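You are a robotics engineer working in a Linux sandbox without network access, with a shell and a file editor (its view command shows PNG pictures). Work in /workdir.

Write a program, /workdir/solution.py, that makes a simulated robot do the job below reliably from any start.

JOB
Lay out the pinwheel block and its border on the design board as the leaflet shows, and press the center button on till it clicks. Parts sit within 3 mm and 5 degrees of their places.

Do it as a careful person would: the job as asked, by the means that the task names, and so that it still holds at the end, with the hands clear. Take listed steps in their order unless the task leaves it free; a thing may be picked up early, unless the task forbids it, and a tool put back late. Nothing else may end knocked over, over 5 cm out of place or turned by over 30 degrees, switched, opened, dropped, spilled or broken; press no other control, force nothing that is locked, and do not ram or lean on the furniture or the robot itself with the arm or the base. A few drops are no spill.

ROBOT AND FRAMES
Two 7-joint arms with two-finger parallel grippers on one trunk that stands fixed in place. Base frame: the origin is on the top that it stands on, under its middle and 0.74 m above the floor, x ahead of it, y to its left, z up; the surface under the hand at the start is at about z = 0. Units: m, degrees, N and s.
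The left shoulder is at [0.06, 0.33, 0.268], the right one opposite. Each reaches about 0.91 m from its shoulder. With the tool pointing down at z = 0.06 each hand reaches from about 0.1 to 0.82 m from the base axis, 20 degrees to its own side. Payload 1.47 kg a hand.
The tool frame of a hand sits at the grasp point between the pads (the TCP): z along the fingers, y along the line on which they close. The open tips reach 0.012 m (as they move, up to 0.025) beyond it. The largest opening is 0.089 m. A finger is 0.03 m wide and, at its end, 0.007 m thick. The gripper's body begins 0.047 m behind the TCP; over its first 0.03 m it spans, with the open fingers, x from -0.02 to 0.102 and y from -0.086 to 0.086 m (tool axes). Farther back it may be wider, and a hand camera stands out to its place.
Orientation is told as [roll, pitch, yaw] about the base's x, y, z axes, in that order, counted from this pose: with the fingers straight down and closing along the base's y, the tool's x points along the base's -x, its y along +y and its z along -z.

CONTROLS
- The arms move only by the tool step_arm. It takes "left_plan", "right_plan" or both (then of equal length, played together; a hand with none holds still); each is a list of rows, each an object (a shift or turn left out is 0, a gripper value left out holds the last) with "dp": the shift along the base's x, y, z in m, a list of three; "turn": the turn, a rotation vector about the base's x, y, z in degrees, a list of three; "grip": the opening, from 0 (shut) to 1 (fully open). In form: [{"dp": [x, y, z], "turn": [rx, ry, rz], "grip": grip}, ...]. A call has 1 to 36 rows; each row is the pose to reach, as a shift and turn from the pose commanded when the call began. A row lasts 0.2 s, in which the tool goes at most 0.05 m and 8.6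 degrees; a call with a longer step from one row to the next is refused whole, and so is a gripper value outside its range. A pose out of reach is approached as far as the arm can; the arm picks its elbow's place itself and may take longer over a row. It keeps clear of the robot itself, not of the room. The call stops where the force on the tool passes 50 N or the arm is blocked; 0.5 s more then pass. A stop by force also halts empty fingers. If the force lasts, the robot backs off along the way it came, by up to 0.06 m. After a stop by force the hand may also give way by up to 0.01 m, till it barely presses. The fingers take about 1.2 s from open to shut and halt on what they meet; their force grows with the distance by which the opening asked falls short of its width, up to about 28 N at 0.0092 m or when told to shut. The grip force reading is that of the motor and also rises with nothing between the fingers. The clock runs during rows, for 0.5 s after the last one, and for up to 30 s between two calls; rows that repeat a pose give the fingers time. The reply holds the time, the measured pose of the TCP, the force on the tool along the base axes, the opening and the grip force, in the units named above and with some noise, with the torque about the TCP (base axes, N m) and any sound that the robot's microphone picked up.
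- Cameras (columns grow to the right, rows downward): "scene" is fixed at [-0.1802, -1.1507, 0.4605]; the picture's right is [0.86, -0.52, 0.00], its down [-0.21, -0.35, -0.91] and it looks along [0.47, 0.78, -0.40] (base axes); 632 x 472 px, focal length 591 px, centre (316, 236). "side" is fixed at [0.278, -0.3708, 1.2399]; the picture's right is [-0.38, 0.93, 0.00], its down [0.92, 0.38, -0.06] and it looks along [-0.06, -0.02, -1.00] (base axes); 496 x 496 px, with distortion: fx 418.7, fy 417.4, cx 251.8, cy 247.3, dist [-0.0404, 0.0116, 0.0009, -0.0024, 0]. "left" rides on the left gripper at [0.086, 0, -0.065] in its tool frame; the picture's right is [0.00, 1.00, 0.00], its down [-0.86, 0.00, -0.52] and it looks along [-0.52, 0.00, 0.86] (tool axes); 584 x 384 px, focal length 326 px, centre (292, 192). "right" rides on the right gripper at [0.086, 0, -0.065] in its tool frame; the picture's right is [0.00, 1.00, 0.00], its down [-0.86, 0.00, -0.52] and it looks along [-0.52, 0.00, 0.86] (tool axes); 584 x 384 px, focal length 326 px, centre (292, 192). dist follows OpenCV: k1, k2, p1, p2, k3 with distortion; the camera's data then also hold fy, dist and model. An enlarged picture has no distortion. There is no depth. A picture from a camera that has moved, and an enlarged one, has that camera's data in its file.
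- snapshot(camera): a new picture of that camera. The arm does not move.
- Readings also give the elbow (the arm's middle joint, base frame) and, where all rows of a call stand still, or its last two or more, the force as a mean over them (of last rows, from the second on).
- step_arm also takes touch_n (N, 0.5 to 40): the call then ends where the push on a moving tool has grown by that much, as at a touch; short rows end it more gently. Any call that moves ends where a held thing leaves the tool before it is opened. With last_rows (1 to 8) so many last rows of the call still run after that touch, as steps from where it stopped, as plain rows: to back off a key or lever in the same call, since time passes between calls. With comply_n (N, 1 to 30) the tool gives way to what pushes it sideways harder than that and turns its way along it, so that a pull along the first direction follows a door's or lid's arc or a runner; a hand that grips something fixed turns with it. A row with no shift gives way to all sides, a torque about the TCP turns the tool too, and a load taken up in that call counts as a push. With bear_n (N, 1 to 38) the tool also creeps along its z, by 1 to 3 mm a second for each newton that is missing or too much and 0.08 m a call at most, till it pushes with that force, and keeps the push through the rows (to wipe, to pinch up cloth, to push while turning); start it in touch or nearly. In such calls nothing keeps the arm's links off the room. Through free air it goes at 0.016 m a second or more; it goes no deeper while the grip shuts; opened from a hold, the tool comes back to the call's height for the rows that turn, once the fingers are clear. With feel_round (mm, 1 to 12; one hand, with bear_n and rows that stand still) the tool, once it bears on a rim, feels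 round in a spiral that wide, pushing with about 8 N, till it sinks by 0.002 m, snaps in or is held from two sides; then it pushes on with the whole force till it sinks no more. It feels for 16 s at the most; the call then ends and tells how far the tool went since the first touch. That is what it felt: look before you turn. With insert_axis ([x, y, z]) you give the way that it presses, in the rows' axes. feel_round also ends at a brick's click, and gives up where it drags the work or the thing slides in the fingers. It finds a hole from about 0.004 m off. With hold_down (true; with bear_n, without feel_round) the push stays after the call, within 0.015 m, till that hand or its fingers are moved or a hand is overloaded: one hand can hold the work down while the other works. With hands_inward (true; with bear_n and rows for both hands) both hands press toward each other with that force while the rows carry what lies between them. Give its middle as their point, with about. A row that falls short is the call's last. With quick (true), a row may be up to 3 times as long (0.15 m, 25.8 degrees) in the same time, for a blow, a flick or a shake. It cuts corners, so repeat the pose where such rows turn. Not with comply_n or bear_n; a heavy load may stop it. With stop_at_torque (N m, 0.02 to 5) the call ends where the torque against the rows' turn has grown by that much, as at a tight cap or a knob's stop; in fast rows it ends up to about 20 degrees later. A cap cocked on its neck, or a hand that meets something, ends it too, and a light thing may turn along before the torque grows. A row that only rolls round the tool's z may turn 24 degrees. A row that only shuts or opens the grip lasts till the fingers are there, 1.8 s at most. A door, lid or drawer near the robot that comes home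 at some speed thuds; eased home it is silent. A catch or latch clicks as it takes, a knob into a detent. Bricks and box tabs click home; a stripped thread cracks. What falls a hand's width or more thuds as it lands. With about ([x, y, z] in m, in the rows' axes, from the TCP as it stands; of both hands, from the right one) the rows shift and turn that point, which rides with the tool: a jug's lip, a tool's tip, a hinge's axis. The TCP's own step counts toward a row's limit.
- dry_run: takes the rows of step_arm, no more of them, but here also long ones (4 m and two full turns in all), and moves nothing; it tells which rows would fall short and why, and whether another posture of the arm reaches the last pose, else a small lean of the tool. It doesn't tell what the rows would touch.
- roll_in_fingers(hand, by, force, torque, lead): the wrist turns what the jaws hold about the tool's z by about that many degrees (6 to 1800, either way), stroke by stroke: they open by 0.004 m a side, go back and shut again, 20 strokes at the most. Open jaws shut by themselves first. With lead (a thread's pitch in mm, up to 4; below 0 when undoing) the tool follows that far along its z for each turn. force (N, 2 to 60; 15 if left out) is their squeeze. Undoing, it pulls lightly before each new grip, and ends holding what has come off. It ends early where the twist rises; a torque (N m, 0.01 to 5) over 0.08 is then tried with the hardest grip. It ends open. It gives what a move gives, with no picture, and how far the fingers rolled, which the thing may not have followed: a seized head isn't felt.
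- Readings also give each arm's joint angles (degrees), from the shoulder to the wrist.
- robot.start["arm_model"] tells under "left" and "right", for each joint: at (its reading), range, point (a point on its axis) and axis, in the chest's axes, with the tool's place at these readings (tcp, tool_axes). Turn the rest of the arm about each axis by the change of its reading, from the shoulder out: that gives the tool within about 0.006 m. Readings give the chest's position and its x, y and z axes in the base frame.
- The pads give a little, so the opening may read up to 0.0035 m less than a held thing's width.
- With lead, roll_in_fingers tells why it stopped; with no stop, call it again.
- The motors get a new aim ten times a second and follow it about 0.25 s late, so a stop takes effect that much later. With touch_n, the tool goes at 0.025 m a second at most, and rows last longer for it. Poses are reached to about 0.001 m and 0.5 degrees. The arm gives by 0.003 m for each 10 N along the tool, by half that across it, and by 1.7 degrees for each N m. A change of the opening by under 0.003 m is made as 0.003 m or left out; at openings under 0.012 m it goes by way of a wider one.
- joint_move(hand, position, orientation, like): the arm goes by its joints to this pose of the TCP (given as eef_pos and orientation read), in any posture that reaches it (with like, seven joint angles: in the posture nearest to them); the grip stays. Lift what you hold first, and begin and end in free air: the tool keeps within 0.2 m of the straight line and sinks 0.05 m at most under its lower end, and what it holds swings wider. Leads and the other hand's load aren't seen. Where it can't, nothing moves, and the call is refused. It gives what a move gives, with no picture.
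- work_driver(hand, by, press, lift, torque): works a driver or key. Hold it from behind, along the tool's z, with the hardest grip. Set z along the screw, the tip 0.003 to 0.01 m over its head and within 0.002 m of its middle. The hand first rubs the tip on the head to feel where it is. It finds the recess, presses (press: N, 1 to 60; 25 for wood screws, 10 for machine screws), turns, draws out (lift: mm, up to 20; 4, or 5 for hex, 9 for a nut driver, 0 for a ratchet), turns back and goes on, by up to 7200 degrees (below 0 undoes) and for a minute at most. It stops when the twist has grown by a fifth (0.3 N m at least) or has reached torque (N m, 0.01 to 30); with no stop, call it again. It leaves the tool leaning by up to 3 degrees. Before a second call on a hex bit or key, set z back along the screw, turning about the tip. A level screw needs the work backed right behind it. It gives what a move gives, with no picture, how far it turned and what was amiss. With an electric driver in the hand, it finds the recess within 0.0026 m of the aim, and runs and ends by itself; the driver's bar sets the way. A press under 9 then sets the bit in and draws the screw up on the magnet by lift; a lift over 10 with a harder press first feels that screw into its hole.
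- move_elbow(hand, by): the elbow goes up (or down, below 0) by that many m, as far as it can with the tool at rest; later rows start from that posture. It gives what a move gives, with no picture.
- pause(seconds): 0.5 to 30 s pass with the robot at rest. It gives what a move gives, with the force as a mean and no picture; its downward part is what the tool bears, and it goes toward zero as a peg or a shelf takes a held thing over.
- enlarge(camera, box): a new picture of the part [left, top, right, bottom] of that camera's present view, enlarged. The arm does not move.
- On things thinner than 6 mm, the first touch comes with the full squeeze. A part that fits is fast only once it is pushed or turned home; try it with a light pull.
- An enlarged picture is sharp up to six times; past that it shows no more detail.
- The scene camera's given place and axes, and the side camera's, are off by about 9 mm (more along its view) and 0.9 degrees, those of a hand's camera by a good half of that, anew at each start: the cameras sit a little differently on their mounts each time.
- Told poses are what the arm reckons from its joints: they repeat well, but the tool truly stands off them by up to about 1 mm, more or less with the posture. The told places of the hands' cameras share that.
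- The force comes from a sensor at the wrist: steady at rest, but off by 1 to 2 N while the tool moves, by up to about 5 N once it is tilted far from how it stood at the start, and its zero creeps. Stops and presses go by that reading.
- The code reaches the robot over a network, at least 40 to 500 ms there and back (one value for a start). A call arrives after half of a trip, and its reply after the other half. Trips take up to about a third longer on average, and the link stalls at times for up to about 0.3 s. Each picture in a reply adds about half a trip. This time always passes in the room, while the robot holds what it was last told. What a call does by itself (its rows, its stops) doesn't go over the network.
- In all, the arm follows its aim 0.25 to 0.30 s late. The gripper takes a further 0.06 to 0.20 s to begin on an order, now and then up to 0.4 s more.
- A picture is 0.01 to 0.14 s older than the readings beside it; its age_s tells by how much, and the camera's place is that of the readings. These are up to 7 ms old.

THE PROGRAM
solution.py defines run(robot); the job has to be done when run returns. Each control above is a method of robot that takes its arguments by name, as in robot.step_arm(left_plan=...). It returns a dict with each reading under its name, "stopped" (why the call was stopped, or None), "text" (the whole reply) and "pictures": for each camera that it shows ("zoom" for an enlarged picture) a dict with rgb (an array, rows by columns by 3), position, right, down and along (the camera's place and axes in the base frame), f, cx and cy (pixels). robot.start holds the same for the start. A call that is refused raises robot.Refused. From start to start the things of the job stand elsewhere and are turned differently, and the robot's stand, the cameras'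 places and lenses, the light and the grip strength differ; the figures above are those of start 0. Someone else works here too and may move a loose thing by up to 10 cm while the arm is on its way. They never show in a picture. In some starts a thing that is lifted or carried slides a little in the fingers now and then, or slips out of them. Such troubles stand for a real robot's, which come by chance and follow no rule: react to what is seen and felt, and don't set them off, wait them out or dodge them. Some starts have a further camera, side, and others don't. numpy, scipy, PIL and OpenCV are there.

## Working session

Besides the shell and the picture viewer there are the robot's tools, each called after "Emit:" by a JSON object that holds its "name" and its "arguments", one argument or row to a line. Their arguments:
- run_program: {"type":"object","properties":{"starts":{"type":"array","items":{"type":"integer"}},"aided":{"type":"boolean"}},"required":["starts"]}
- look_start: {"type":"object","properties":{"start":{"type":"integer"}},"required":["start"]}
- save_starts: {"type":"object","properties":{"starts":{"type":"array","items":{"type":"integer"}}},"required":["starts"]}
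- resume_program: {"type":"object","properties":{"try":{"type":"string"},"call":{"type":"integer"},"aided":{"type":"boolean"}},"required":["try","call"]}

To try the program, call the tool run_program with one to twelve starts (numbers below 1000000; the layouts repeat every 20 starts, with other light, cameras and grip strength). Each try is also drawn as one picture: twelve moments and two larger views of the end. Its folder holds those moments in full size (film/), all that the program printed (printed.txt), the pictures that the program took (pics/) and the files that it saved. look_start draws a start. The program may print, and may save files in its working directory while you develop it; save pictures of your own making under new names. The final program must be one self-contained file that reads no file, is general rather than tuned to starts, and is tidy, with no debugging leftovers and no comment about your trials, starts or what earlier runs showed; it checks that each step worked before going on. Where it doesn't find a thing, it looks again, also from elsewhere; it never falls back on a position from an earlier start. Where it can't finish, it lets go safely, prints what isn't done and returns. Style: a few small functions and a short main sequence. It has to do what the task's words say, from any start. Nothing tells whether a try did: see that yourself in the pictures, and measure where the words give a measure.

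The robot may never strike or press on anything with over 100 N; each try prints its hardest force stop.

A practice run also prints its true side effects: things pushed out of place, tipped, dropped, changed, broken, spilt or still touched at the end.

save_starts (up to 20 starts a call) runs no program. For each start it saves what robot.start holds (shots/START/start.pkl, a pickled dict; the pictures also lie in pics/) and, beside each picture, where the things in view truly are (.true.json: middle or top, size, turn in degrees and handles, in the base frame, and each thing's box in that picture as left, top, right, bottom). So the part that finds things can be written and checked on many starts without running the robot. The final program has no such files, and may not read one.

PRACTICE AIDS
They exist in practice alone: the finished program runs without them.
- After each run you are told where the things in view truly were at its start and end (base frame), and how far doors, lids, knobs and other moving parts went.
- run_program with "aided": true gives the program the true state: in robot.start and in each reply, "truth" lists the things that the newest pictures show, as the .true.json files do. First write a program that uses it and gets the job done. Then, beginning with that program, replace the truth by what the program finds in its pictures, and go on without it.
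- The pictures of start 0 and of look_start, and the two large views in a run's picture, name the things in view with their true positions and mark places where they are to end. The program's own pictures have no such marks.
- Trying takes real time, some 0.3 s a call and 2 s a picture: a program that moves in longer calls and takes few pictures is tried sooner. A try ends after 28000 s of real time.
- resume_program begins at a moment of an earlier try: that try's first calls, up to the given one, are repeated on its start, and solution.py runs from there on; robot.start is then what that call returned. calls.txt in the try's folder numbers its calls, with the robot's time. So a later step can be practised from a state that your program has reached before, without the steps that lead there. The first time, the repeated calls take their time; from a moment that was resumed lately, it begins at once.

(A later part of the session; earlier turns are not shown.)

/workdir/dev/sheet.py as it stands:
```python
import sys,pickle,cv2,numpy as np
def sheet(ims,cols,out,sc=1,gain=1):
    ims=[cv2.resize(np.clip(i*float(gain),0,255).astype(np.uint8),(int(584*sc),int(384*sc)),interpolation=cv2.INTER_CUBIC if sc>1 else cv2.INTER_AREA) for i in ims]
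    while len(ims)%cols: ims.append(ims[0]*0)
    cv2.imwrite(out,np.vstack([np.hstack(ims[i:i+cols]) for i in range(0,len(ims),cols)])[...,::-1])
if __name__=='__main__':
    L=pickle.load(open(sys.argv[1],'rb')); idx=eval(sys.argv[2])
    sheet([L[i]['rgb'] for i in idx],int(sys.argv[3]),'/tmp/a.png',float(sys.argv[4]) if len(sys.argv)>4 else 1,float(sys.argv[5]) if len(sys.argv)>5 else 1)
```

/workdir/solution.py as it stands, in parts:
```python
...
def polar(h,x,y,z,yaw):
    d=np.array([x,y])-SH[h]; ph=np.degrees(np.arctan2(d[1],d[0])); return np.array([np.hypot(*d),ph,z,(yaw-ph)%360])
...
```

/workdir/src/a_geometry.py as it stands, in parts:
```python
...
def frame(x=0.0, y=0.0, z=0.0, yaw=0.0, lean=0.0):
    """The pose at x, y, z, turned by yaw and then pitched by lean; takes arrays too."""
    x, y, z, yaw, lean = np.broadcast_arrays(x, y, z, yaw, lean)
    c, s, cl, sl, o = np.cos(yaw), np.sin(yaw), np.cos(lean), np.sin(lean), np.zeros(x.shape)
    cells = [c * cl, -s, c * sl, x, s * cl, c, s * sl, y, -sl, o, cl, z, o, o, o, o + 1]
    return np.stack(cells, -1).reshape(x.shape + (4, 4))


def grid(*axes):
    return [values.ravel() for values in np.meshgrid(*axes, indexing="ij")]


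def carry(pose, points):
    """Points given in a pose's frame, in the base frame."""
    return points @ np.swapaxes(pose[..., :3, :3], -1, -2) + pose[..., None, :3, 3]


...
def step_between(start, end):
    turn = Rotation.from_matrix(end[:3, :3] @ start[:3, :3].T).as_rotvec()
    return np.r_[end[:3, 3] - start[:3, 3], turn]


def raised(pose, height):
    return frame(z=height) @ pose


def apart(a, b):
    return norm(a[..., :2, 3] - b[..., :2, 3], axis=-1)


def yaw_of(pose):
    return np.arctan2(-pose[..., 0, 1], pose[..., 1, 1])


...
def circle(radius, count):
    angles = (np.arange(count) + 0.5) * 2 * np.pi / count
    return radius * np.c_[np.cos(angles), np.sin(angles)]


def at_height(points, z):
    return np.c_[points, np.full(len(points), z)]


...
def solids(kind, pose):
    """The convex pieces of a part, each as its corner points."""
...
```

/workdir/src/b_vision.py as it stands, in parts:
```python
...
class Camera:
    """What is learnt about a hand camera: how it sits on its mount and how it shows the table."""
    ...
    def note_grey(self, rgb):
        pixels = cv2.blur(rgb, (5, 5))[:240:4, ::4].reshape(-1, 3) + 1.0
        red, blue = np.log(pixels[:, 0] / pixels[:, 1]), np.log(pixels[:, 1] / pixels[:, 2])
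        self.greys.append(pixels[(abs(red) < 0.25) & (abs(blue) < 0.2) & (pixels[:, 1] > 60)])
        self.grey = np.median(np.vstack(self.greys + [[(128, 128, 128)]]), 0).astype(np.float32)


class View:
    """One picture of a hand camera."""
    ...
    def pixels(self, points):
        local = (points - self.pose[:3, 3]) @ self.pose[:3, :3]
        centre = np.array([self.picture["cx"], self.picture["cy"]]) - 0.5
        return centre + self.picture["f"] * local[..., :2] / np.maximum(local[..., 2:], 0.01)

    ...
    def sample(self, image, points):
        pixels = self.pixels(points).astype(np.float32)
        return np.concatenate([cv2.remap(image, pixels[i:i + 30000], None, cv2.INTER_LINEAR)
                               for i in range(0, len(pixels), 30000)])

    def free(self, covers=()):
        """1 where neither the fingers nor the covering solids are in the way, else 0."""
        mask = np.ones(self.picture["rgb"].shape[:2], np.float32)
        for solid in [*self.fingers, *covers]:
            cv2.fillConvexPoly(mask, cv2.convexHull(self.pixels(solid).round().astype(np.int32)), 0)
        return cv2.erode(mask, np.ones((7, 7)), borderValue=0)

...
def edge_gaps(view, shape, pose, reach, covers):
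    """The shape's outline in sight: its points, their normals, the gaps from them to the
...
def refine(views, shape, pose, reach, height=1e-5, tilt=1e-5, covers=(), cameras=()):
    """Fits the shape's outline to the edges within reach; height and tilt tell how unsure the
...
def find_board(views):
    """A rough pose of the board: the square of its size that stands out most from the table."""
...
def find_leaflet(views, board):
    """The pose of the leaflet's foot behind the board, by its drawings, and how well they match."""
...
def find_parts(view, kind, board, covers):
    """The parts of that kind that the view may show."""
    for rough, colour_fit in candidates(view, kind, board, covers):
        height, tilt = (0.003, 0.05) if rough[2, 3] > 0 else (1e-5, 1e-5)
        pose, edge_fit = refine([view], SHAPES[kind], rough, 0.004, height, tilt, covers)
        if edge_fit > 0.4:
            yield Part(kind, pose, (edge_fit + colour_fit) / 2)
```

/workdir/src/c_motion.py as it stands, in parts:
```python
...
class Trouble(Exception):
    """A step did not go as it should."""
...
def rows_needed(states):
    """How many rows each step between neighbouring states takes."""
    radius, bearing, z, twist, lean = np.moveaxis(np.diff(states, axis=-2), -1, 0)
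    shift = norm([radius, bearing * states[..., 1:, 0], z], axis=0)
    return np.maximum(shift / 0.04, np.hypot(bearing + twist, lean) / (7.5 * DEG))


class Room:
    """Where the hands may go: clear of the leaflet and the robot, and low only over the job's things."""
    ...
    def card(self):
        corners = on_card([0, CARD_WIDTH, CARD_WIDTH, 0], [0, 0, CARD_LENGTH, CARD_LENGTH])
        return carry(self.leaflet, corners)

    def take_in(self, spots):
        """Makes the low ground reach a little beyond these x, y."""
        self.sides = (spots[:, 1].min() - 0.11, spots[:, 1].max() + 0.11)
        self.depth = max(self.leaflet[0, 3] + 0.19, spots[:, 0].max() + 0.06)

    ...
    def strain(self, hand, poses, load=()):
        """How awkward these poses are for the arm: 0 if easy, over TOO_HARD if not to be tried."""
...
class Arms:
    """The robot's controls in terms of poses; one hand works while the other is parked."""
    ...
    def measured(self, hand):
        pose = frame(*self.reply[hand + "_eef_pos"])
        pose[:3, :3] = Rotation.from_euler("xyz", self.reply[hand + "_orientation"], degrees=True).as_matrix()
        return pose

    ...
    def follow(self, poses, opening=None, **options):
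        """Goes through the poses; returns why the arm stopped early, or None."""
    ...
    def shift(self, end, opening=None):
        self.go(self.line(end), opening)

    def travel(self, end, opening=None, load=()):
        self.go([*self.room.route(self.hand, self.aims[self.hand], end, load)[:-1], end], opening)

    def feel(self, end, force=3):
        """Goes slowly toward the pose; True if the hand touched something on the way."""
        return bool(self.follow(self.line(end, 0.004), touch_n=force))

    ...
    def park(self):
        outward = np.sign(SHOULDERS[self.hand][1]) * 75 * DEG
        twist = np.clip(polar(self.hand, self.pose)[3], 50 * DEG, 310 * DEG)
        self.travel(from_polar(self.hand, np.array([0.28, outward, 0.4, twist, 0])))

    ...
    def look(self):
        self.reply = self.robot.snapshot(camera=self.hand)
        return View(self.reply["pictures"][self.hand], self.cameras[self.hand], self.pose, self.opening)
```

```bash
cd /workdir && cat > src/d_job.py <<'EOF'


# ---------------------------------------------------------------- the job

SWEEP = [(0.36, 0.55, 180), (0.38, 0.42, 90), (0.38, 0.08, 90), (0.34, 0.12, 180), (0.36, 0.0, 10)]
SWEEP_HEIGHT, LOOK_HEIGHT, CARRY_HEIGHT = 0.38, 0.08, 0.045
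Plan = namedtuple("Plan", "cost hand start goal grip")


def twins(kind, pose):
    """The poses in which the part looks the same."""
    return pose @ frame(yaw=np.linspace(0, 2 * np.pi, SHAPES[kind].symmetry, endpoint=False))


def nearest_twin(kind, pose, like):
    poses = twins(kind, pose)
    return poses[(poses[:, :3, 0] @ like[:3, 0]).argmax()]


def grips(kind):
    """The hand's poses, in the part's frame, that hold it by its knob, or the button by its rim."""
    yaw, lean = grid(np.arange(0, 360, 15) * DEG, np.array([0, 8, -8, 15, -15, 21, -21, -26]) * DEG)
    lowest = 0.004 if kind == "button" else PART_TOP + 0.002
    return frame(0, 0, lowest + 0.011 * abs(np.sin(lean)), yaw, lean) @ frame(z=FINGER_TIP)


def grip_width(kind):
    return 2 * (BUTTON_RADIUS if kind == "button" else KNOB_RADIUS)


def carried(pose, held):
    """The hand's pose that holds the part level at carrying height over that pose."""
    return frame(*pose[:2, 3], CARRY_HEIGHT, yaw_of(pose)) @ inv(held)


class Job:
    """What is known of the table, and the steps that lay a part."""

    def __init__(self, robot):
        self.room = Room()
        self.arms = Arms(robot, self.room)
        self.board, self.loose, self.laid = None, [], set()

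    def places(self, kind):
        """The places of that kind that are still empty, by their number."""
        return {n: self.board @ place for n, place in enumerate(SHAPES[kind].places) if (kind, n) not in self.laid}

    def laid_parts(self):
        return [Part(kind, self.board @ SHAPES[kind].places[n], 1) for kind, n in self.laid]

    def covers(self, parts=()):
        return [self.room.card()] + [solid for part in parts for solid in solids(part.kind, part.pose)]

    def sweep(self, ahead=0.0):
        """Pictures of the whole table from high up, with both hands."""
        views = []
        for hand in sorted(SHOULDERS, key=lambda hand: hand != self.arms.hand):
            self.arms.use(hand)
            side = np.sign(SHOULDERS[hand][1])
            for x, y, yaw in SWEEP:
                self.arms.travel(frame(x + ahead, y * side, SWEEP_HEIGHT, yaw * side * DEG), 0)
                views.append(self.arms.look())
                views[-1].camera.note_grey(views[-1].picture["rgb"])
        return views

    def look_at(self, spot, height, unlike=None):
        """A picture of that x, y by the working hand, from another side than the view unlike."""
        back, yaw, lean = grid([0.02, 0.07], np.arange(0, 360, 15) * DEG, np.array([0, -12]) * DEG)
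        poses = frame(*spot, height, yaw) @ frame(-back + height * np.tan(lean), lean=lean)
        cost = self.room.strain(self.arms.hand, poses)
        cost += 0.03 * rows_needed(np.stack(np.broadcast_arrays(
            polar(self.arms.hand, self.arms.pose), polar(self.arms.hand, poses)), -2))[:, 0]
        if unlike is not None:
            cost += 3 * (1 + np.cos(yaw - yaw_of(unlike.hand)))
        self.arms.travel(poses[cost.argmin()])
        return self.arms.look()

    def survey(self):
        """Finds the board, the leaflet and the parts, and fits the cameras' mounts on the board."""
        cameras = list(self.arms.cameras.values())
        views = self.sweep()
        self.board = refine(views, BOARD, find_board(views), 0.012, cameras=cameras)[0]
        self.board, fit = refine(views, BOARD, self.board, 0.004, cameras=cameras)
        self.room.leaflet, card_fit = find_leaflet(views, self.board)
        self.note_parts(views)
        self.room.take_in(np.array([part.pose[:2, 3] for part in self.loose]))
        log('survey', self.board[:2, 3], yaw_of(self.board) / DEG, fit, self.room.leaflet[:2, 3], card_fit, len(self.loose), min(p.fit for p in self.loose))  #DEV
        for hand in sorted(SHOULDERS, key=lambda hand: hand != self.arms.hand):
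            self.arms.use(hand)
            views.append(self.look_at(self.board[:2, 3], 0.17))
            views.append(self.look_at(self.board[:2, 3], 0.13, views[-1]))
        log('mounts', *[step_between(np.eye(4), c.mount) * 1e3 for c in cameras])  #DEV
        self.board = refine(views, BOARD, self.board, 0.008, cameras=cameras)[0]
        self.board, fit = refine(views, BOARD, self.board, 0.002, cameras=cameras)
        log('mounts', *[step_between(np.eye(4), c.mount) * 1e3 for c in cameras], fit)  #DEV

    def note_parts(self, views):
        """Brings the list of loose parts up to date with these views."""
        kinds = [kind for kind in SHAPES if self.places(kind)]
        found = [part for view in views for kind in kinds for part in find_parts(view, kind, self.board, self.covers())]
        for part in self.loose:
            outline = carry(part.pose, at_height(SHAPES[part.kind].corners, PART_TOP))[:, None]
            if not any(view.sample(view.free(self.covers()), outline).min() > 0.5 for view in views):
                found.append(part)
        self.loose = []
        for part in sorted(found, key=lambda part: -part.fit):
            wanted = len(self.places(part.kind)) > sum(other.kind == part.kind for other in self.loose)
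            alone = all(apart(part.pose, other.pose) > 0.025 for other in self.loose + self.laid_parts())
            if part.fit > 0.7 and wanted and alone:
                self.loose.append(part)

    def plans(self, kind, start, goals):
        """The easiest way for each hand to bring a part from start to each of the goals."""
        held, load = grips(kind), at_height(SHAPES[kind].corners, 0)
        table = []
        for hand in SHOULDERS:
            take = start @ held
            cost = np.maximum(self.room.strain(hand, take), self.room.strain(hand, raised(take, LOOK_HEIGHT)))
            put = np.array([twins(kind, goal) for goal in goals])[:, :, None] @ held
            cost = cost + np.maximum(self.room.strain(hand, put), self.room.strain(hand, raised(put, LOOK_HEIGHT)))
            states = np.stack(np.broadcast_arrays(polar(hand, take), polar(hand, put)), -2)
            cost += 0.03 * rows_needed(states)[..., 0] + 0.5 * (hand != self.arms.hand)
            cost += 0.02 * abs(polar(hand, take)[:, 3] - polar(hand, self.arms.measured(hand))[3]) / (7.5 * DEG)
            for goal, costs in zip(goals, cost):
                twin, grip = np.unravel_index(costs.argmin(), costs.shape)
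                table.append(Plan(costs.min(), hand, start, twins(kind, goal)[twin], held[grip]))
        return [min(pair, key=lambda plan: plan.cost) for pair in zip(table, table[len(goals):])]

    def choose(self, kind):
        """The next part to lay and the number of its place, keeping the rest easy to lay too."""
        places = self.places(kind)
        table = [self.plans(kind, part.pose, list(places.values())) for part in self.loose if part.kind == kind]
        if not table:
            raise Trouble("no " + kind + " is in sight")
        pairs = zip(*linear_sum_assignment([[min(plan.cost, 100) for plan in row] for row in table]))
        row, column = min(pairs, key=lambda pair: table[pair[0]][pair[1]].cost)
        return table[row][column], list(places)[column]

    def take(self, kind, plan):
        """Grips and lifts the part; returns its pose in the hand."""
        arms = self.arms
        arms.use(plan.hand)
        arms.travel(raised(plan.start @ plan.grip, LOOK_HEIGHT), grip_width(kind) + 0.016)
        self.note_parts([arms.look()])
        part = min(self.loose, key=lambda part: apart(part.pose, plan.start) + (part.kind != kind))
        pose = nearest_twin(kind, part.pose, plan.start)
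        moved = step_between(plan.start, pose)
        log(' look', moved[:3] * 1e3, moved[5] / DEG, part.fit)  #DEV
        if part.kind != kind or norm(moved[:2]) > 0.012 or abs(moved[5]) > 12 * DEG:
            raise Trouble("the " + kind + " is no longer where it was")
        target = pose @ plan.grip
        arms.shift(raised(target, 0.018))
        if arms.feel(target) and arms.pose[2, 3] > target[2, 3] + 0.004:
            raise Trouble("the fingers met something over the " + kind)
        arms.grip(0)
        if abs(arms.opening - grip_width(kind)) > 0.004:
            raise Trouble("the fingers missed the " + kind)
        self.loose = [other for other in self.loose if other is not part]
        gripped, fit = refine([arms.look()], SHAPES[kind], pose, 0.004)
        held = inv(arms.pose) @ gripped
        log(' held', step_between(pose, gripped)[:2] * 1e3, step_between(pose, gripped)[5] / DEG, fit, held[:3, 3] * 1e3, arms.opening)  #DEV
        arms.shift(carried(gripped, held))
        return held

    def sight(self, kind, held):
        """Measures the board and the held part in one picture; returns the part's pose in the hand."""
        view = self.arms.look()
        pose, fit = refine([view], SHAPES[kind], view.hand @ held, 0.003)
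        board, board_fit = refine([view], BOARD, self.board, 0.003,
                                  covers=self.covers(self.laid_parts() + [Part(kind, pose, fit)]))
        log(' sight', step_between(view.hand @ held, pose)[:2] * 1e3, step_between(view.hand @ held, pose)[5] / DEG, fit, '|', step_between(self.board, board)[:2] * 1e3, step_between(self.board, board)[5] / DEG, board_fit)  #DEV
        self.board = board
        return inv(view.hand) @ pose

    def seat(self, kind, held, place):
        """Sets the held part into its pocket, given in the board's frame."""
        arms = self.arms
        for _ in range(4):
            held = self.sight(kind, held)
            target = self.board @ place @ inv(held)
            arms.shift(raised(target, 0.012))
            touched = arms.feel(raised(target, -0.003))
            miss = step_between(target, arms.pose)
            log(' seat', touched, miss[:3] * 1e3, miss[3:] / DEG, arms.reply[arms.hand + '_force'])  #DEV
            if miss[2] < 0.0018:
                return
            arms.shift(raised(target, 0.025))
        raise Trouble("the " + kind + " does not go into its pocket")

    def let_go(self, kind):
        self.arms.grip(grip_width(kind) + 0.009)
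        self.arms.shift(raised(self.arms.aims[self.arms.hand], LOOK_HEIGHT))

    def check(self, kind, number):
        view = self.arms.look()
        self.laid.add((kind, number))
        board, board_fit = refine([view], BOARD, self.board, 0.003, covers=self.covers(self.laid_parts()))
        place = board @ SHAPES[kind].places[number]
        pose, fit = refine([view], SHAPES[kind], place, 0.003)
        log(' check', step_between(place, pose)[:2] * 1e3, step_between(place, pose)[5] / DEG, fit, board_fit)  #DEV

    def press(self, held):
        arms = self.arms
        held = self.sight("button", held)
        target = self.board @ SHAPES["button"].places[0] @ inv(held)
        target = frame(*self.board[:2, 3], HUB_TOP, yaw_of(arms.pose @ held)) @ inv(held)
        arms.shift(raised(target, 0.014))
        touched = arms.feel(raised(target, -0.003))
        log(' button', touched, step_between(target, arms.pose)[:3] * 1e3, arms.reply[arms.hand + '_force'], arms.reply['text'][-300:])  #DEV
        arms.look()
        for _ in range(7):
            stopped = arms.follow([raised(arms.aims[arms.hand], -0.002)])
            log(' push', stopped, step_between(target, arms.pose)[:3] * 1e3, arms.reply[arms.hand + '_force'], {k: v for k, v in arms.reply.items() if not k.startswith(('left', 'right', 'chest', 'pic', 'text', 'time'))})  #DEV
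            if stopped:
                break
        arms.look()

    def lay(self, kind):
        """Lays one more part of that kind."""
        plan, number = self.choose(kind)
        log(kind, number, plan.hand, plan.cost, plan.start[:2, 3], *[polar(plan.hand, p @ plan.grip)[[0, 1, 3, 4]] / (1, DEG, DEG, DEG) for p in (plan.start, plan.goal)], self.arms.reply['time_s'])  #DEV
        if plan.cost > TOO_HARD:
            raise Trouble("too hard")
        place = inv(self.board) @ plan.goal
        held = self.take(kind, plan)
        self.arms.travel(carried(plan.goal, held), load=carry(held, at_height(SHAPES[kind].corners, 0)))
        if kind == "button":
            self.press(held)
        else:
            self.seat(kind, held, place)
        self.let_go(kind)
        self.check(kind, number)


def run(robot):
    job = Job(robot)
    for hand in SHOULDERS:
        job.arms.hand = hand
        job.arms.shift(frame(*job.arms.pose[:2, 3], SWEEP_HEIGHT, yaw_of(job.arms.pose)))
    job.arms.hand = "left"
    job.arms.use("right")
    try:
        job.survey()
        for kind in SHAPES:
            while job.places(kind):
                job.lay(kind)
    except Trouble as trouble:
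        print("Not done:", trouble)
        log(job.arms.reply['text'])  #DEV
    job.look_at(job.board[:2, 3], 0.2)
    job.arms.park()
EOF
cat > src/z_dev.py <<'EOF'


def log(*items):
    def f(v):
        if isinstance(v, (np.ndarray, list, tuple)):
            return '[' + ' '.join(f(x) for x in v) + ']'
        if isinstance(v, (float, np.floating)):
            return ('%.3f' if abs(v) < 1 else '%.1f') % v if abs(v) < 100 else '%.0f' % v
        return str(v)
    with open('dev.txt', 'a') as out:
        out.write(' '.join(f(v) for v in items) + '\n')
EOF
cat > build.sh <<'EOF'
#!/bin/bash
cd /workdir
if [ "$1" = final ]; then cat src/[a-d]_*.py | grep -v '#DEV' > solution.py; else cat src/[a-d]_*.py src/z_dev.py > solution.py; fi
python3 -c "import solution"; rm -rf __pycache__; wc -l solution.py
EOF
chmod +x build.sh; ./build.sh
```

```text
830 solution.py
```

Emit:
{"name": "run_program", "arguments": {
  "starts": [1],
  "aided": true
}}

```text
start 1: the program crashed; ended at 15 s after 6 calls; force stops 0; side effects: none; picture: runs/008_start1/film.png
truly, at the start (base frame, m): design board middle [0.316, 0.012, 0.014], turned -89.0 degrees; red triangle patch middle [0.183, 0.27, 0.012], turned -172.0 degrees; red triangle patch middle [0.307, 0.242, 0.012], turned -124.0 degrees; red triangle patch middle [0.43, 0.228, 0.012], turned -70.0 degrees; red triangle patch middle [0.438, 0.249, 0.012], turned 86.0 degrees; black triangle patch middle [0.318, -0.203, 0.012], turned -79.0 degrees; black triangle patch middle [0.17, -0.24, 0.012], turned -10.0 degrees; black triangle patch middle [0.453, -0.207, 0.012], turned -107.0 degrees; black triangle patch middle [0.428, -0.225, 0.012], turned 85.0 degrees; orange border strip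 middle [0.323, 0.364, 0.012], turned -105.0 degrees; orange border strip middle [0.225, 0.497, 0.012], turned 54.0 degrees; orange border strip middle [0.343, -0.317, 0.012], turned -96.0 degrees; orange border strip middle [0.369, -0.412, 0.012], turned 74.0 degrees; black corner square middle [0.501, 0.366, 0.012], turned -105.0 degrees; black corner square middle [0.476, 0.487, 0.012], turned 60.0 degrees; black corner square middle [0.593, -0.309, 0.012], turned -119.0 degrees
truly, at the end (base frame, m): design board middle [0.316, 0.012, 0.014], turned -89.0 degrees; red triangle patch middle [0.183, 0.27, 0.012], turned -172.0 degrees; red triangle patch middle [0.307, 0.242, 0.012], turned -124.0 degrees; red triangle patch middle [0.43, 0.228, 0.012], turned -70.0 degrees; red triangle patch middle [0.438, 0.249, 0.012], turned 86.0 degrees; black triangle patch middle [0.318, -0.203, 0.012], turned -79.0 degrees; black triangle patch middle [0.17, -0.24, 0.012], turned -10.0 degrees; black triangle patch middle [0.453, -0.207, 0.012], turned -107.0 degrees; black triangle patch middle [0.428, -0.225, 0.012], turned 85.0 degrees; orange border strip middle [0.323, 0.364, 0.012], turned -105.0 degrees; orange border strip middle [0.225, 0.497, 0.012], turned 54.0 degrees; orange border strip middle [0.343, -0.317, 0.012], turned -96.0 degrees; orange border strip middle [0.369, -0.412, 0.012], turned 74.0 degrees; black corner square middle [0.501, 0.366, 0.012], turned -105.0 degrees; black corner square middle [0.476, 0.487, 0.012], turned 60.0 degrees; black corner square middle [0.593, -0.309, 0.012], turned -119.0 degrees
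Traceback (most recent call last):
  File "solution.py", line 811, in run
    job.survey()
    ~~~~~~~~~~^^
  File "solution.py", line 649, in survey
    views = self.sweep()
  File "solution.py", line 630, in sweep
    views.append(self.arms.look())
                 ~~~~~~~~~~~~~~^^
  File "solution.py", line 568, in look
    return View(self.reply["pictures"][self.hand], self.cameras[self.hand], self.pose, self.opening)
                                                                            ^^^^^^^^^
  File "solution.py", line 495, in pose
    return self.measured(self.hand)
           ~~~~~~~~~~~~~^^^^^^^^^^^
  File "solution.py", line 489, in measured
    pose = frame(*self.reply[hand + "_eef_pos"])
                  ~~~~~~~~~~^^^^^^^^^^^^^^^^^^^
KeyError: 'right_eef_pos'
```

```bash
cd /workdir && python3 - <<'EOF'
s=open('src/c_motion.py').read()
s=s.replace('''        self.reply = self.robot.snapshot(camera=self.hand)
        return View(self.reply["pictures"][self.hand], self.cameras[self.hand], self.pose, self.opening)''','''        picture = self.robot.snapshot(camera=self.hand)["pictures"][self.hand]
        return View(picture, self.cameras[self.hand], self.pose, self.opening)''')
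open('src/c_motion.py','w').write(s)
EOF
./build.sh
```

```text
830 solution.py
```

Emit:
{"name": "run_program", "arguments": {
  "starts": [1],
  "aided": true
}}

```text
start 1: the program ran to its end; ended at 172 s after 96 calls; force stops 0; side effects: pw red3 is still touched; picture: runs/009_start1/film.png
truly, at the start (base frame, m): design board middle [0.316, 0.012, 0.014], turned -89.0 degrees; red triangle patch middle [0.183, 0.27, 0.012], turned -172.0 degrees; red triangle patch middle [0.307, 0.242, 0.012], turned -124.0 degrees; red triangle patch middle [0.43, 0.228, 0.012], turned -70.0 degrees; red triangle patch middle [0.438, 0.249, 0.012], turned 86.0 degrees; black triangle patch middle [0.318, -0.203, 0.012], turned -79.0 degrees; black triangle patch middle [0.17, -0.24, 0.012], turned -10.0 degrees; black triangle patch middle [0.453, -0.207, 0.012], turned -107.0 degrees; black triangle patch middle [0.428, -0.225, 0.012], turned 85.0 degrees; orange border strip middle [0.323, 0.364, 0.012], turned -105.0 degrees; orange border strip middle [0.225, 0.497, 0.012], turned 54.0 degrees; orange border strip middle [0.343, -0.317, 0.012], turned -96.0 degrees; orange border strip middle [0.369, -0.412, 0.012], turned 74.0 degrees; black corner square middle [0.501, 0.366, 0.012], turned -105.0 degrees; black corner square middle [0.476, 0.487, 0.012], turned 60.0 degrees; black corner square middle [0.593, -0.309, 0.012], turned -119.0 degrees
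truly, at the end (base frame, m): design board middle [0.316, 0.013, 0.014], turned -89.0 degrees; red triangle patch middle [0.183, 0.27, 0.012], turned -172.0 degrees; red triangle patch middle [0.354, -0.027, 0.021], turned -89.0 degrees; red triangle patch middle [0.355, 0.051, 0.021], turned 1.0 degrees; red triangle patch middle [0.145, 0.597, 0.376], turned -139.0 degrees; black triangle patch middle [0.318, -0.203, 0.012], turned -79.0 degrees; black triangle patch middle [0.17, -0.24, 0.012], turned -10.0 degrees; black triangle patch middle [0.453, -0.207, 0.012], turned -107.0 degrees; black triangle patch middle [0.428, -0.225, 0.012], turned 85.0 degrees; orange border strip middle [0.323, 0.364, 0.012], turned -105.0 degrees; orange border strip middle [0.225, 0.497, 0.012], turned 54.0 degrees; orange border strip middle [0.343, -0.317, 0.012], turned -96.0 degrees; orange border strip middle [0.369, -0.412, 0.012], turned 74.0 degrees; black corner square middle [0.501, 0.366, 0.012], turned -105.0 degrees; black corner square middle [0.476, 0.487, 0.012], turned 60.0 degrees; black corner square middle [0.593, -0.309, 0.012], turned -119.0 degrees
Not done: the red triangle does not go into its pocket
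```

```bash
cd /workdir && cat runs/009_start1/dev.txt | cut -c1-220; ls runs/009_start1/pics | grep png | tr '\n' ' '
cat > dev/pics.py <<'EOF'
import sys,glob,cv2,numpy as np
sys.path.insert(0,'dev')
from sheet import sheet
d=sys.argv[1]; F=sorted(f for f in glob.glob(d+'/pics/*.png') if not f.split('/')[-1].startswith('000'))
idx=eval(sys.argv[2]); ims=[]
for i in idx:
    f=F[i]; im=cv2.imread(f)[...,::-1].copy(); im=np.clip(im*(float(sys.argv[5]) if len(sys.argv)>5 else 1.2),0,255).astype(np.uint8); cv2.putText(im,'%d %s'%(i%len(F),f.split('/')[-1][:-4]),(5,375),0,0.7,(0,255,255),2); ims.append(im)
sheet(ims,int(sys.argv[3]),'/tmp/a.png',float(sys.argv[4]) if len(sys.argv)>4 else 1)
EOF
python3 dev/pics.py runs/009_start1 "range(-10,-1)" 3 0.9
```

```text
survey [0.316 0.013] -0.414 0.772 [0.525 0.076] 0.605 17 0.833
mounts [4.5 -1.8 -3.8 -3.3 -15.9 19.4] [6.6 -0.275 1.9 -2.1 -10.6 16.0]
mounts [7.5 1.5 -2.8 3.7 -21.6 17.3] [7.1 -3.0 0.498 -7.9 -11.6 16.1] 0.706
red triangle 3 right 0.204 [0.298 0.241] [0.619 67.4 212 -0.000] [0.406 46.1 268 -0.000] 91.5
 look [-9.7 -0.513 0.000] -0.031 1.000
 held [-2.4 -0.280] -0.578 1.0 [-0.109 -2.4 -36.1] 0.014
 sight [-0.030 0.509] -0.212 1.0 | [-2.0 -0.050] -0.092 0.819
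 seat True [0.379 -0.624 -0.991] [0.142 0.003 -0.005] [0.100 0.000 0.500]
 check [-0.191 0.017] 0.368 0.999 0.842
red triangle 0 right 0.384 [0.419 0.211] [0.649 56.5 232 -0.000] [0.478 50.3 309 -0.000] 110
 look [0.170 3.6 -0.000] -0.101 0.988
 held [-2.5 -0.832] -1.4 0.959 [0.128 -2.6 -35.9] 0.015
 sight [-0.609 1.8] 0.022 0.974 | [-1.3 0.383] -0.018 0.853
 seat True [0.410 0.083 -0.793] [-0.001 0.100 0.022] [-0.500 -0.400 0.700]
 check [-0.292 -0.280] -0.025 0.922 0.849
red triangle 1 left 0.698 [0.449 0.258] [0.395 -10.5 260 -0.000] [0.350 -49.3 304 -0.000] 129
 look [4.2 -2.6 -0.000] 0.639 0.995
 held [3.2 -1.7] -0.149 0.910 [0.407 3.4 -35.8] 0.014
 sight [-0.077 -0.314] -0.068 0.922 | [4.0 -1.8] 0.093 0.665
 seat True [0.349 -0.068 3.6] [-0.219 -0.044 0.213] [-0.200 0.400 0.000]
 sight [-0.261 0.263] 0.135 0.895 | [-0.249 0.005] -0.082 0.630
 seat True [-0.443 0.042 3.0] [0.273 0.236 -0.170] [0.200 0.000 0.700]
 sight [0.710 -0.154] -0.136 0.884 | [0.205 0.025] 0.048 0.614
 seat True [0.710 0.198 3.5] [-0.194 0.053 0.246] [0.100 0.300 0.900]
 sight [-0.437 -0.300] -0.021 0.921 | [-0.003 -0.078] -0.062 0.655
 seat True [0.220 0.345 3.3] [-0.194 0.054 -0.212] [0.100 0.200 0.400]
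time_s: 165.9
left_eef_pos: [0.2884, 0.0648, 0.0708]
left_orientation: [0.1, 0.3, -105.3]
left_force: [-0.1, 0.0, -0.3]
left_ft_torque: [0.0, -0.03, -0.01]
left_gripper_width: 0.0144
left_grasp_force: 28.0
left_joint angles: [-3.8, -9.0, 54.9, 152.6, 12.9, 33.3, 114.6]
left_elbow: [0.047, 0.286, 0.5622]
right_eef_pos: [0.1321, -0.5999, 0.4]
right_orientation: [-0.1, -0.1, -125.1]
right_force: [-0.1, -0.5, 0.2]
right_ft_torque: [0.08, 0.01, 0.01]
right_gripper_width: 0.0228
right_grasp_force: 0.0
right_joint angles: [-157.6, 69.8, 144.6, 114.7, -40.7, 123.5, -71.6]
right_elbow: [-0.1689, -0.4569, 0.4091]
left joints allow a turn about the tool's z of: [290.0, -90.0]
chest position: [0.0001, -0.0, 0.2681]
chest axes: [[1.0, 0.0, 0.0], [0.0, 1.0, 0.0], [0.0, 0.0, 1.0]]
000_left.png 000_right.png 000_scene.png 000_side.png 008_right.png 010_right.png 013_right.png 015_right.png 019_right.png 023_left.png 026_left.png 028_left.png 031_left.png 035_left.png 038_left.png 042_left.png 048_right.png 052_right.png 054_right.png 059_right.png 063_right.png 069_right.png 071_right.png 076_right.png 079_right.png 085_right.png 091_left.png 095_left.png 099_left.png 103_left.png 108_left.png 112_left.png 118_left.png 
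```

View /tmp/a.png

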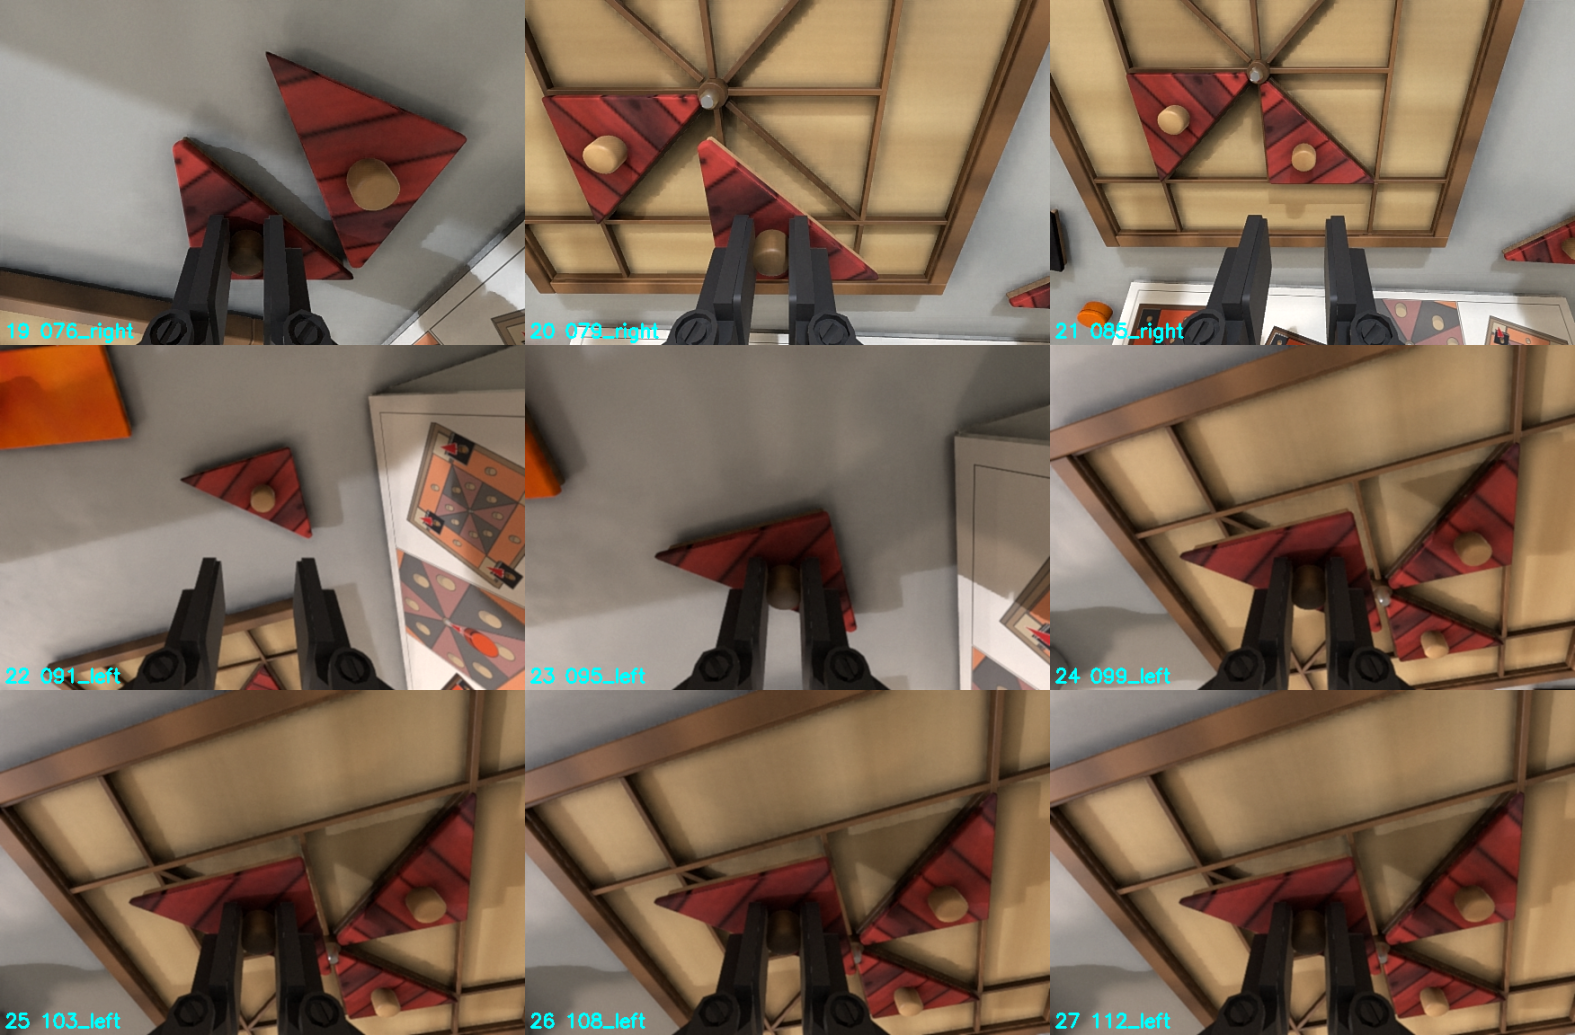

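```bash
cd /workdir && cat > dev/lib.py <<'EOF'
import sys,time,pickle,glob,json; sys.path.insert(0,'/workdir/dev')
exec(''.join(open(f).read() for f in sorted(glob.glob('/workdir/src/[a-d]_*.py'))))
def log(*a): pass
from sheet import sheet
np.set_printoptions(suppress=True,precision=2,linewidth=180)
NOM=frame(-0.086,0,0.065); _a=np.radians(31.1); NOM[:3,:3]=np.array([[0,1,0],[np.cos(_a),0,np.sin(_a)],[np.sin(_a),0,-np.cos(_a)]]).T
def views(d,openings=None,ngrey=10):
    cams={'left':Camera(),'right':Camera()}; V=[]
    F=sorted((f for f in glob.glob(d+'/pics/*.png') if not f.split('/')[-1].startswith('000')),key=lambda f:int(f.split('/')[-1].split('_')[0]))
    try: openings=[float(l) for l in open(d+'/open.txt')]
    except: openings=[0]*14+[0.02]*200
    for i,f in enumerate(F):
        p=json.load(open(f[:-3]+'json')); p['rgb']=cv2.imread(f)[...,::-1].copy(); h='left' if 'left' in f else 'right'
        if i<ngrey: cams[h].note_grey(p['rgb'])
        T=frame(*p['position']); T[:3,:3]=Rotation.from_matrix(np.array([p['right'],p['down'],p['along']]).T).as_matrix()
        V.append(View(p,cams[h],T@inv(NOM),openings[min(i,len(openings)-1)])); V[-1].name=h
    return cams,V
def draw(v,things,gain=1.2,sc=1):
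    im=cv2.resize(np.clip(v.picture['rgb']*gain,0,255).astype(np.uint8),None,fx=sc,fy=sc,interpolation=cv2.INTER_CUBIC)
    for shape,pose,cov in things:
        r=edge_gaps(v,shape,pose,0.001,cov)
        for q,row in zip((v.pixels(r[:,:3])+.5)*sc-.5,r):
            cv2.circle(im,(int(q[0]*16),int(q[1]*16)),16,(0,255,255) if row[7]>0.5 and abs(row[6])<0.0003+0.5*row[8] else (255,0,255),-1,cv2.LINE_AA,4)
    return im
def mounts(cams): return [step_between(np.eye(4),c.mount)*1e3 for c in cams.values()]
EOF
cat > /tmp/t.py <<'EOF'
exec(open('/workdir/dev/lib.py').read())
cams,V=views('runs/009_start1'); C=list(cams.values())
b=find_board(V[:10])
for it,r in enumerate([0.012,0.012,0.008,0.008,0.004,0.004]):
    b,q=refine(V[:10],BOARD,b,r,cameras=C); print(r,b[:2,3]*1e3,yaw_of(b)/DEG,round(q,3),*mounts(cams))
for it,r in enumerate([0.008,0.008,0.004,0.004,0.002,0.002]):
    b,q=refine(V[:14],BOARD,b,r,cameras=C); print(r,b[:2,3]*1e3,yaw_of(b)/DEG,round(q,3),*mounts(cams))
for v in V[:14]:
    p,q=refine([v],BOARD,b,0.004,0.005,0.02); print(v.name,v.hand[:3,3],step_between(b,p)*1e3,round(q,2),len(edge_gaps(v,BOARD,p,0.001,())))
EOF
python3 /tmp/t.py
```

```text
0.012 [316.2   13.01] -0.4075052557739618 0.771 [  4.37  -1.78  -3.74  -3.18 -15.56  19.39] [  6.48  -0.27   1.9   -2.1  -10.41  15.93]
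0.012 [316.2   13.01] -0.4124899560770158 0.771 [  4.49  -1.85  -3.78  -3.35 -15.81  19.42] [  6.55  -0.27   1.92  -2.11 -10.57  15.96]
0.008 [316.2   13.01] -0.4126461030213468 0.772 [  4.54  -1.84  -3.8   -3.33 -15.93  19.39] [  6.55  -0.27   1.92  -2.11 -10.58  15.96]
0.008 [316.2   13.01] -0.4122867452613813 0.772 [  4.54  -1.84  -3.8   -3.34 -15.92  19.38] [  6.56  -0.27   1.92  -2.1  -10.59  15.96]
0.004 [316.2   13.01] -0.4129360735370012 0.771 [  4.54  -1.82  -3.79  -3.3  -15.92  19.39] [  6.55  -0.26   1.92  -2.1  -10.58  15.97]
0.004 [316.2   13.01] -0.41291461733171536 0.772 [  4.53  -1.83  -3.79  -3.3  -15.92  19.39] [  6.55  -0.27   1.92  -2.1  -10.58  15.97]
0.008 [316.32  13.25] -0.4450104819103321 0.69 [  7.41   1.43  -2.93   3.52 -21.37  17.11] [  7.18  -2.78   0.61  -7.64 -11.73  16.07]
0.008 [316.32  13.3 ] -0.45603498797115505 0.696 [  7.47   1.47  -2.87   3.63 -21.54  17.25] [  7.22  -2.89   0.57  -7.85 -11.86  16.07]
0.004 [316.33  13.34] -0.46154849514942203 0.707 [  7.51   1.49  -2.81   3.68 -21.59  17.26] [  7.06  -2.96   0.5   -7.97 -11.57  16.12]
0.004 [316.33  13.34] -0.46167858290667124 0.707 [  7.51   1.49  -2.81   3.68 -21.59  17.26] [  7.06  -2.97   0.5   -7.97 -11.57  16.14]
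0.002 [316.33  13.34] -0.4621719840398824 0.707 [  7.51   1.49  -2.81   3.68 -21.59  17.25] [  7.06  -2.97   0.49  -7.97 -11.56  16.12]
0.002 [316.33  13.34] -0.4618896130080073 0.706 [  7.51   1.49  -2.81   3.68 -21.59  17.25] [  7.06  -2.97   0.49  -7.97 -11.56  16.13]
right [ 0.36 -0.55  0.38] [  7.48  -4.97  -1.01   1.92  -0.65 -15.23] 0.7 27
right [ 0.38 -0.42  0.38] [0. 0. 0. 0. 0. 0.] 0.0 0
right [ 0.38 -0.08  0.38] [-0.18 -0.15 -0.81  3.52  1.5  -0.82] 0.83 606
right [ 0.34 -0.12  0.38] [-0.15  0.68 -0.8  -2.83  8.23  2.17] 0.86 1215
right [ 0.36 -0.    0.38] [-0.98  0.21 -1.34  1.47  3.6   0.96] 0.77 857
left [0.36 0.55 0.38] [ -0.77  -0.49  -0.07  -0.23  -0.3  -11.37] 0.77 51
left [0.38 0.42 0.38] [0. 0. 0. 0. 0. 0.] 0.0 0
left [0.38 0.08 0.38] [-0.78  0.04 -0.78 -8.22 -1.25  1.98] 0.83 764
left [0.34 0.12 0.38] [-0.64 -0.9  -1.16  7.4  -3.49 -2.5 ] 0.91 1214
left [ 0.36 -0.    0.38] [ 0.54 -0.15  0.12 -9.52  8.43 -1.43] 0.76 904
left [ 0.3  -0.    0.17] [ 0.43 -0.03 -0.44 -9.   -0.57 -1.63] 0.82 1050
left [0.37 0.06 0.13] [ 0.03 -2.24 -0.44  9.95 -0.42 -2.51] 0.77 968
right [ 0.32 -0.06  0.17] [ 0.03  0.85 -0.42  9.06  4.1   0.72] 0.86 1156
right [0.32 0.03 0.13] [-3.9  -0.13 -0.64 -5.38 -1.41  0.24] 0.88 1067
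```

```bash
cd /workdir && cat > /tmp/t.py <<'EOF'
exec(open('/workdir/dev/lib.py').read())
cams,V=views('runs/009_start1'); C=list(cams.values())
b=find_board(V[:10])
for r in (0.012,0.004): b,q=refine(V[:10],BOARD,b,r,cameras=C)
idx=[2,3,4,12,13,16,17,20,21,7,8,9,10,11,24,25]
for i in idx:
    v=V[i]; p=b
    for r in (0.006,0.003): p,q=refine([v],BOARD,p,r,0.01,0.05)
    true=b@inv(p)@v.pose
    print(i,v.name,v.hand[:3,3],int(yaw_of(v.hand)/DEG),v.picture['age_s'],v.picture['f'],v.picture['cx'],'mount',step_between(np.eye(4),inv(v.told)@true)*1e3,round(q,2))
ims=[]
for i in (11,13,3,8):
    v=V[i]; p=b
    for r in (0.006,0.003): p,q=refine([v],BOARD,p,r,0.01,0.05)
    ims.append(draw(v,[(BOARD,p,())],sc=1.5))
cv2.imwrite('/tmp/a.png',np.vstack([np.hstack(ims[:2]),np.hstack(ims[2:])])[...,::-1])
EOF
python3 /tmp/t.py
```

```text
2 right [ 0.38 -0.08  0.38] -89 0.03 326.4 292.0 mount [  6.37  -3.87  -1.15 -11.74  -9.22  15.56] 0.83
3 right [ 0.34 -0.12  0.38] 179 0.028 326.4 292.0 mount [  9.49   1.02   1.36   0.32 -14.78  15.79] 0.86
4 right [ 0.36 -0.    0.38] -10 0.045 326.4 292.0 mount [  7.04  -3.07  -0.94 -11.92 -12.29  15.82] 0.77
12 right [ 0.32 -0.06  0.17] 89 0.046 326.4 292.0 mount [  8.15  -1.22  -0.58   1.05 -15.06  13.88] 0.86
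13 right [0.32 0.03 0.13] -90 0.023 326.4 292.0 mount [ 11.04  -1.28   0.09  -2.61 -12.52  14.79] 0.88
16 right [ 0.34 -0.04  0.08] -44 0.026 326.4 292.0 mount [  8.56  -1.02   0.6   -4.68 -13.31  14.23] 0.79
17 right [ 0.34 -0.04  0.13] -44 0.041 326.4 292.0 mount [  8.72  -0.74   0.54  -4.73 -14.5   14.38] 0.88
20 right [0.36 0.04 0.08] 0 0.025 326.4 292.0 mount [  6.83   0.24   1.63  -4.51 -13.51  13.15] 0.79
21 right [0.36 0.04 0.12] 0 0.022 326.4 292.0 mount [  6.8    0.18   1.49  -4.74 -13.62  14.  ] 0.79
7 left [0.38 0.08 0.38] 89 0.037 326.4 292.0 mount [  6.31  -2.08  -5.47  -5.21 -20.98  19.  ] 0.83
8 left [0.34 0.12 0.38] 179 0.034 326.4 292.0 mount [  3.21   0.01  -3.71   0.28 -13.42  18.22] 0.91
9 left [ 0.36 -0.    0.38] 10 0.033 326.4 292.0 mount [  3.69  -3.46  -4.89  -6.62 -13.34  19.56] 0.76
10 left [ 0.3  -0.    0.17] 44 0.023 326.4 292.0 mount [  5.81  -0.4   -3.71  -2.38 -14.48  18.71] 0.82
11 left [0.37 0.06 0.13] -134 0.023 326.4 292.0 mount [  4.19  -1.18  -3.62  -3.54 -14.05  17.96] 0.77
24 left [0.29 0.07 0.08] -105 0.018 326.4 292.0 mount [  4.54  -2.67  -4.77  -3.55 -15.93  18.47] 0.68
25 left [0.29 0.06 0.07] -105 0.046 326.4 292.0 mount [  4.63  -2.69  -4.77  -4.17 -16.06  18.62] 0.65
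```

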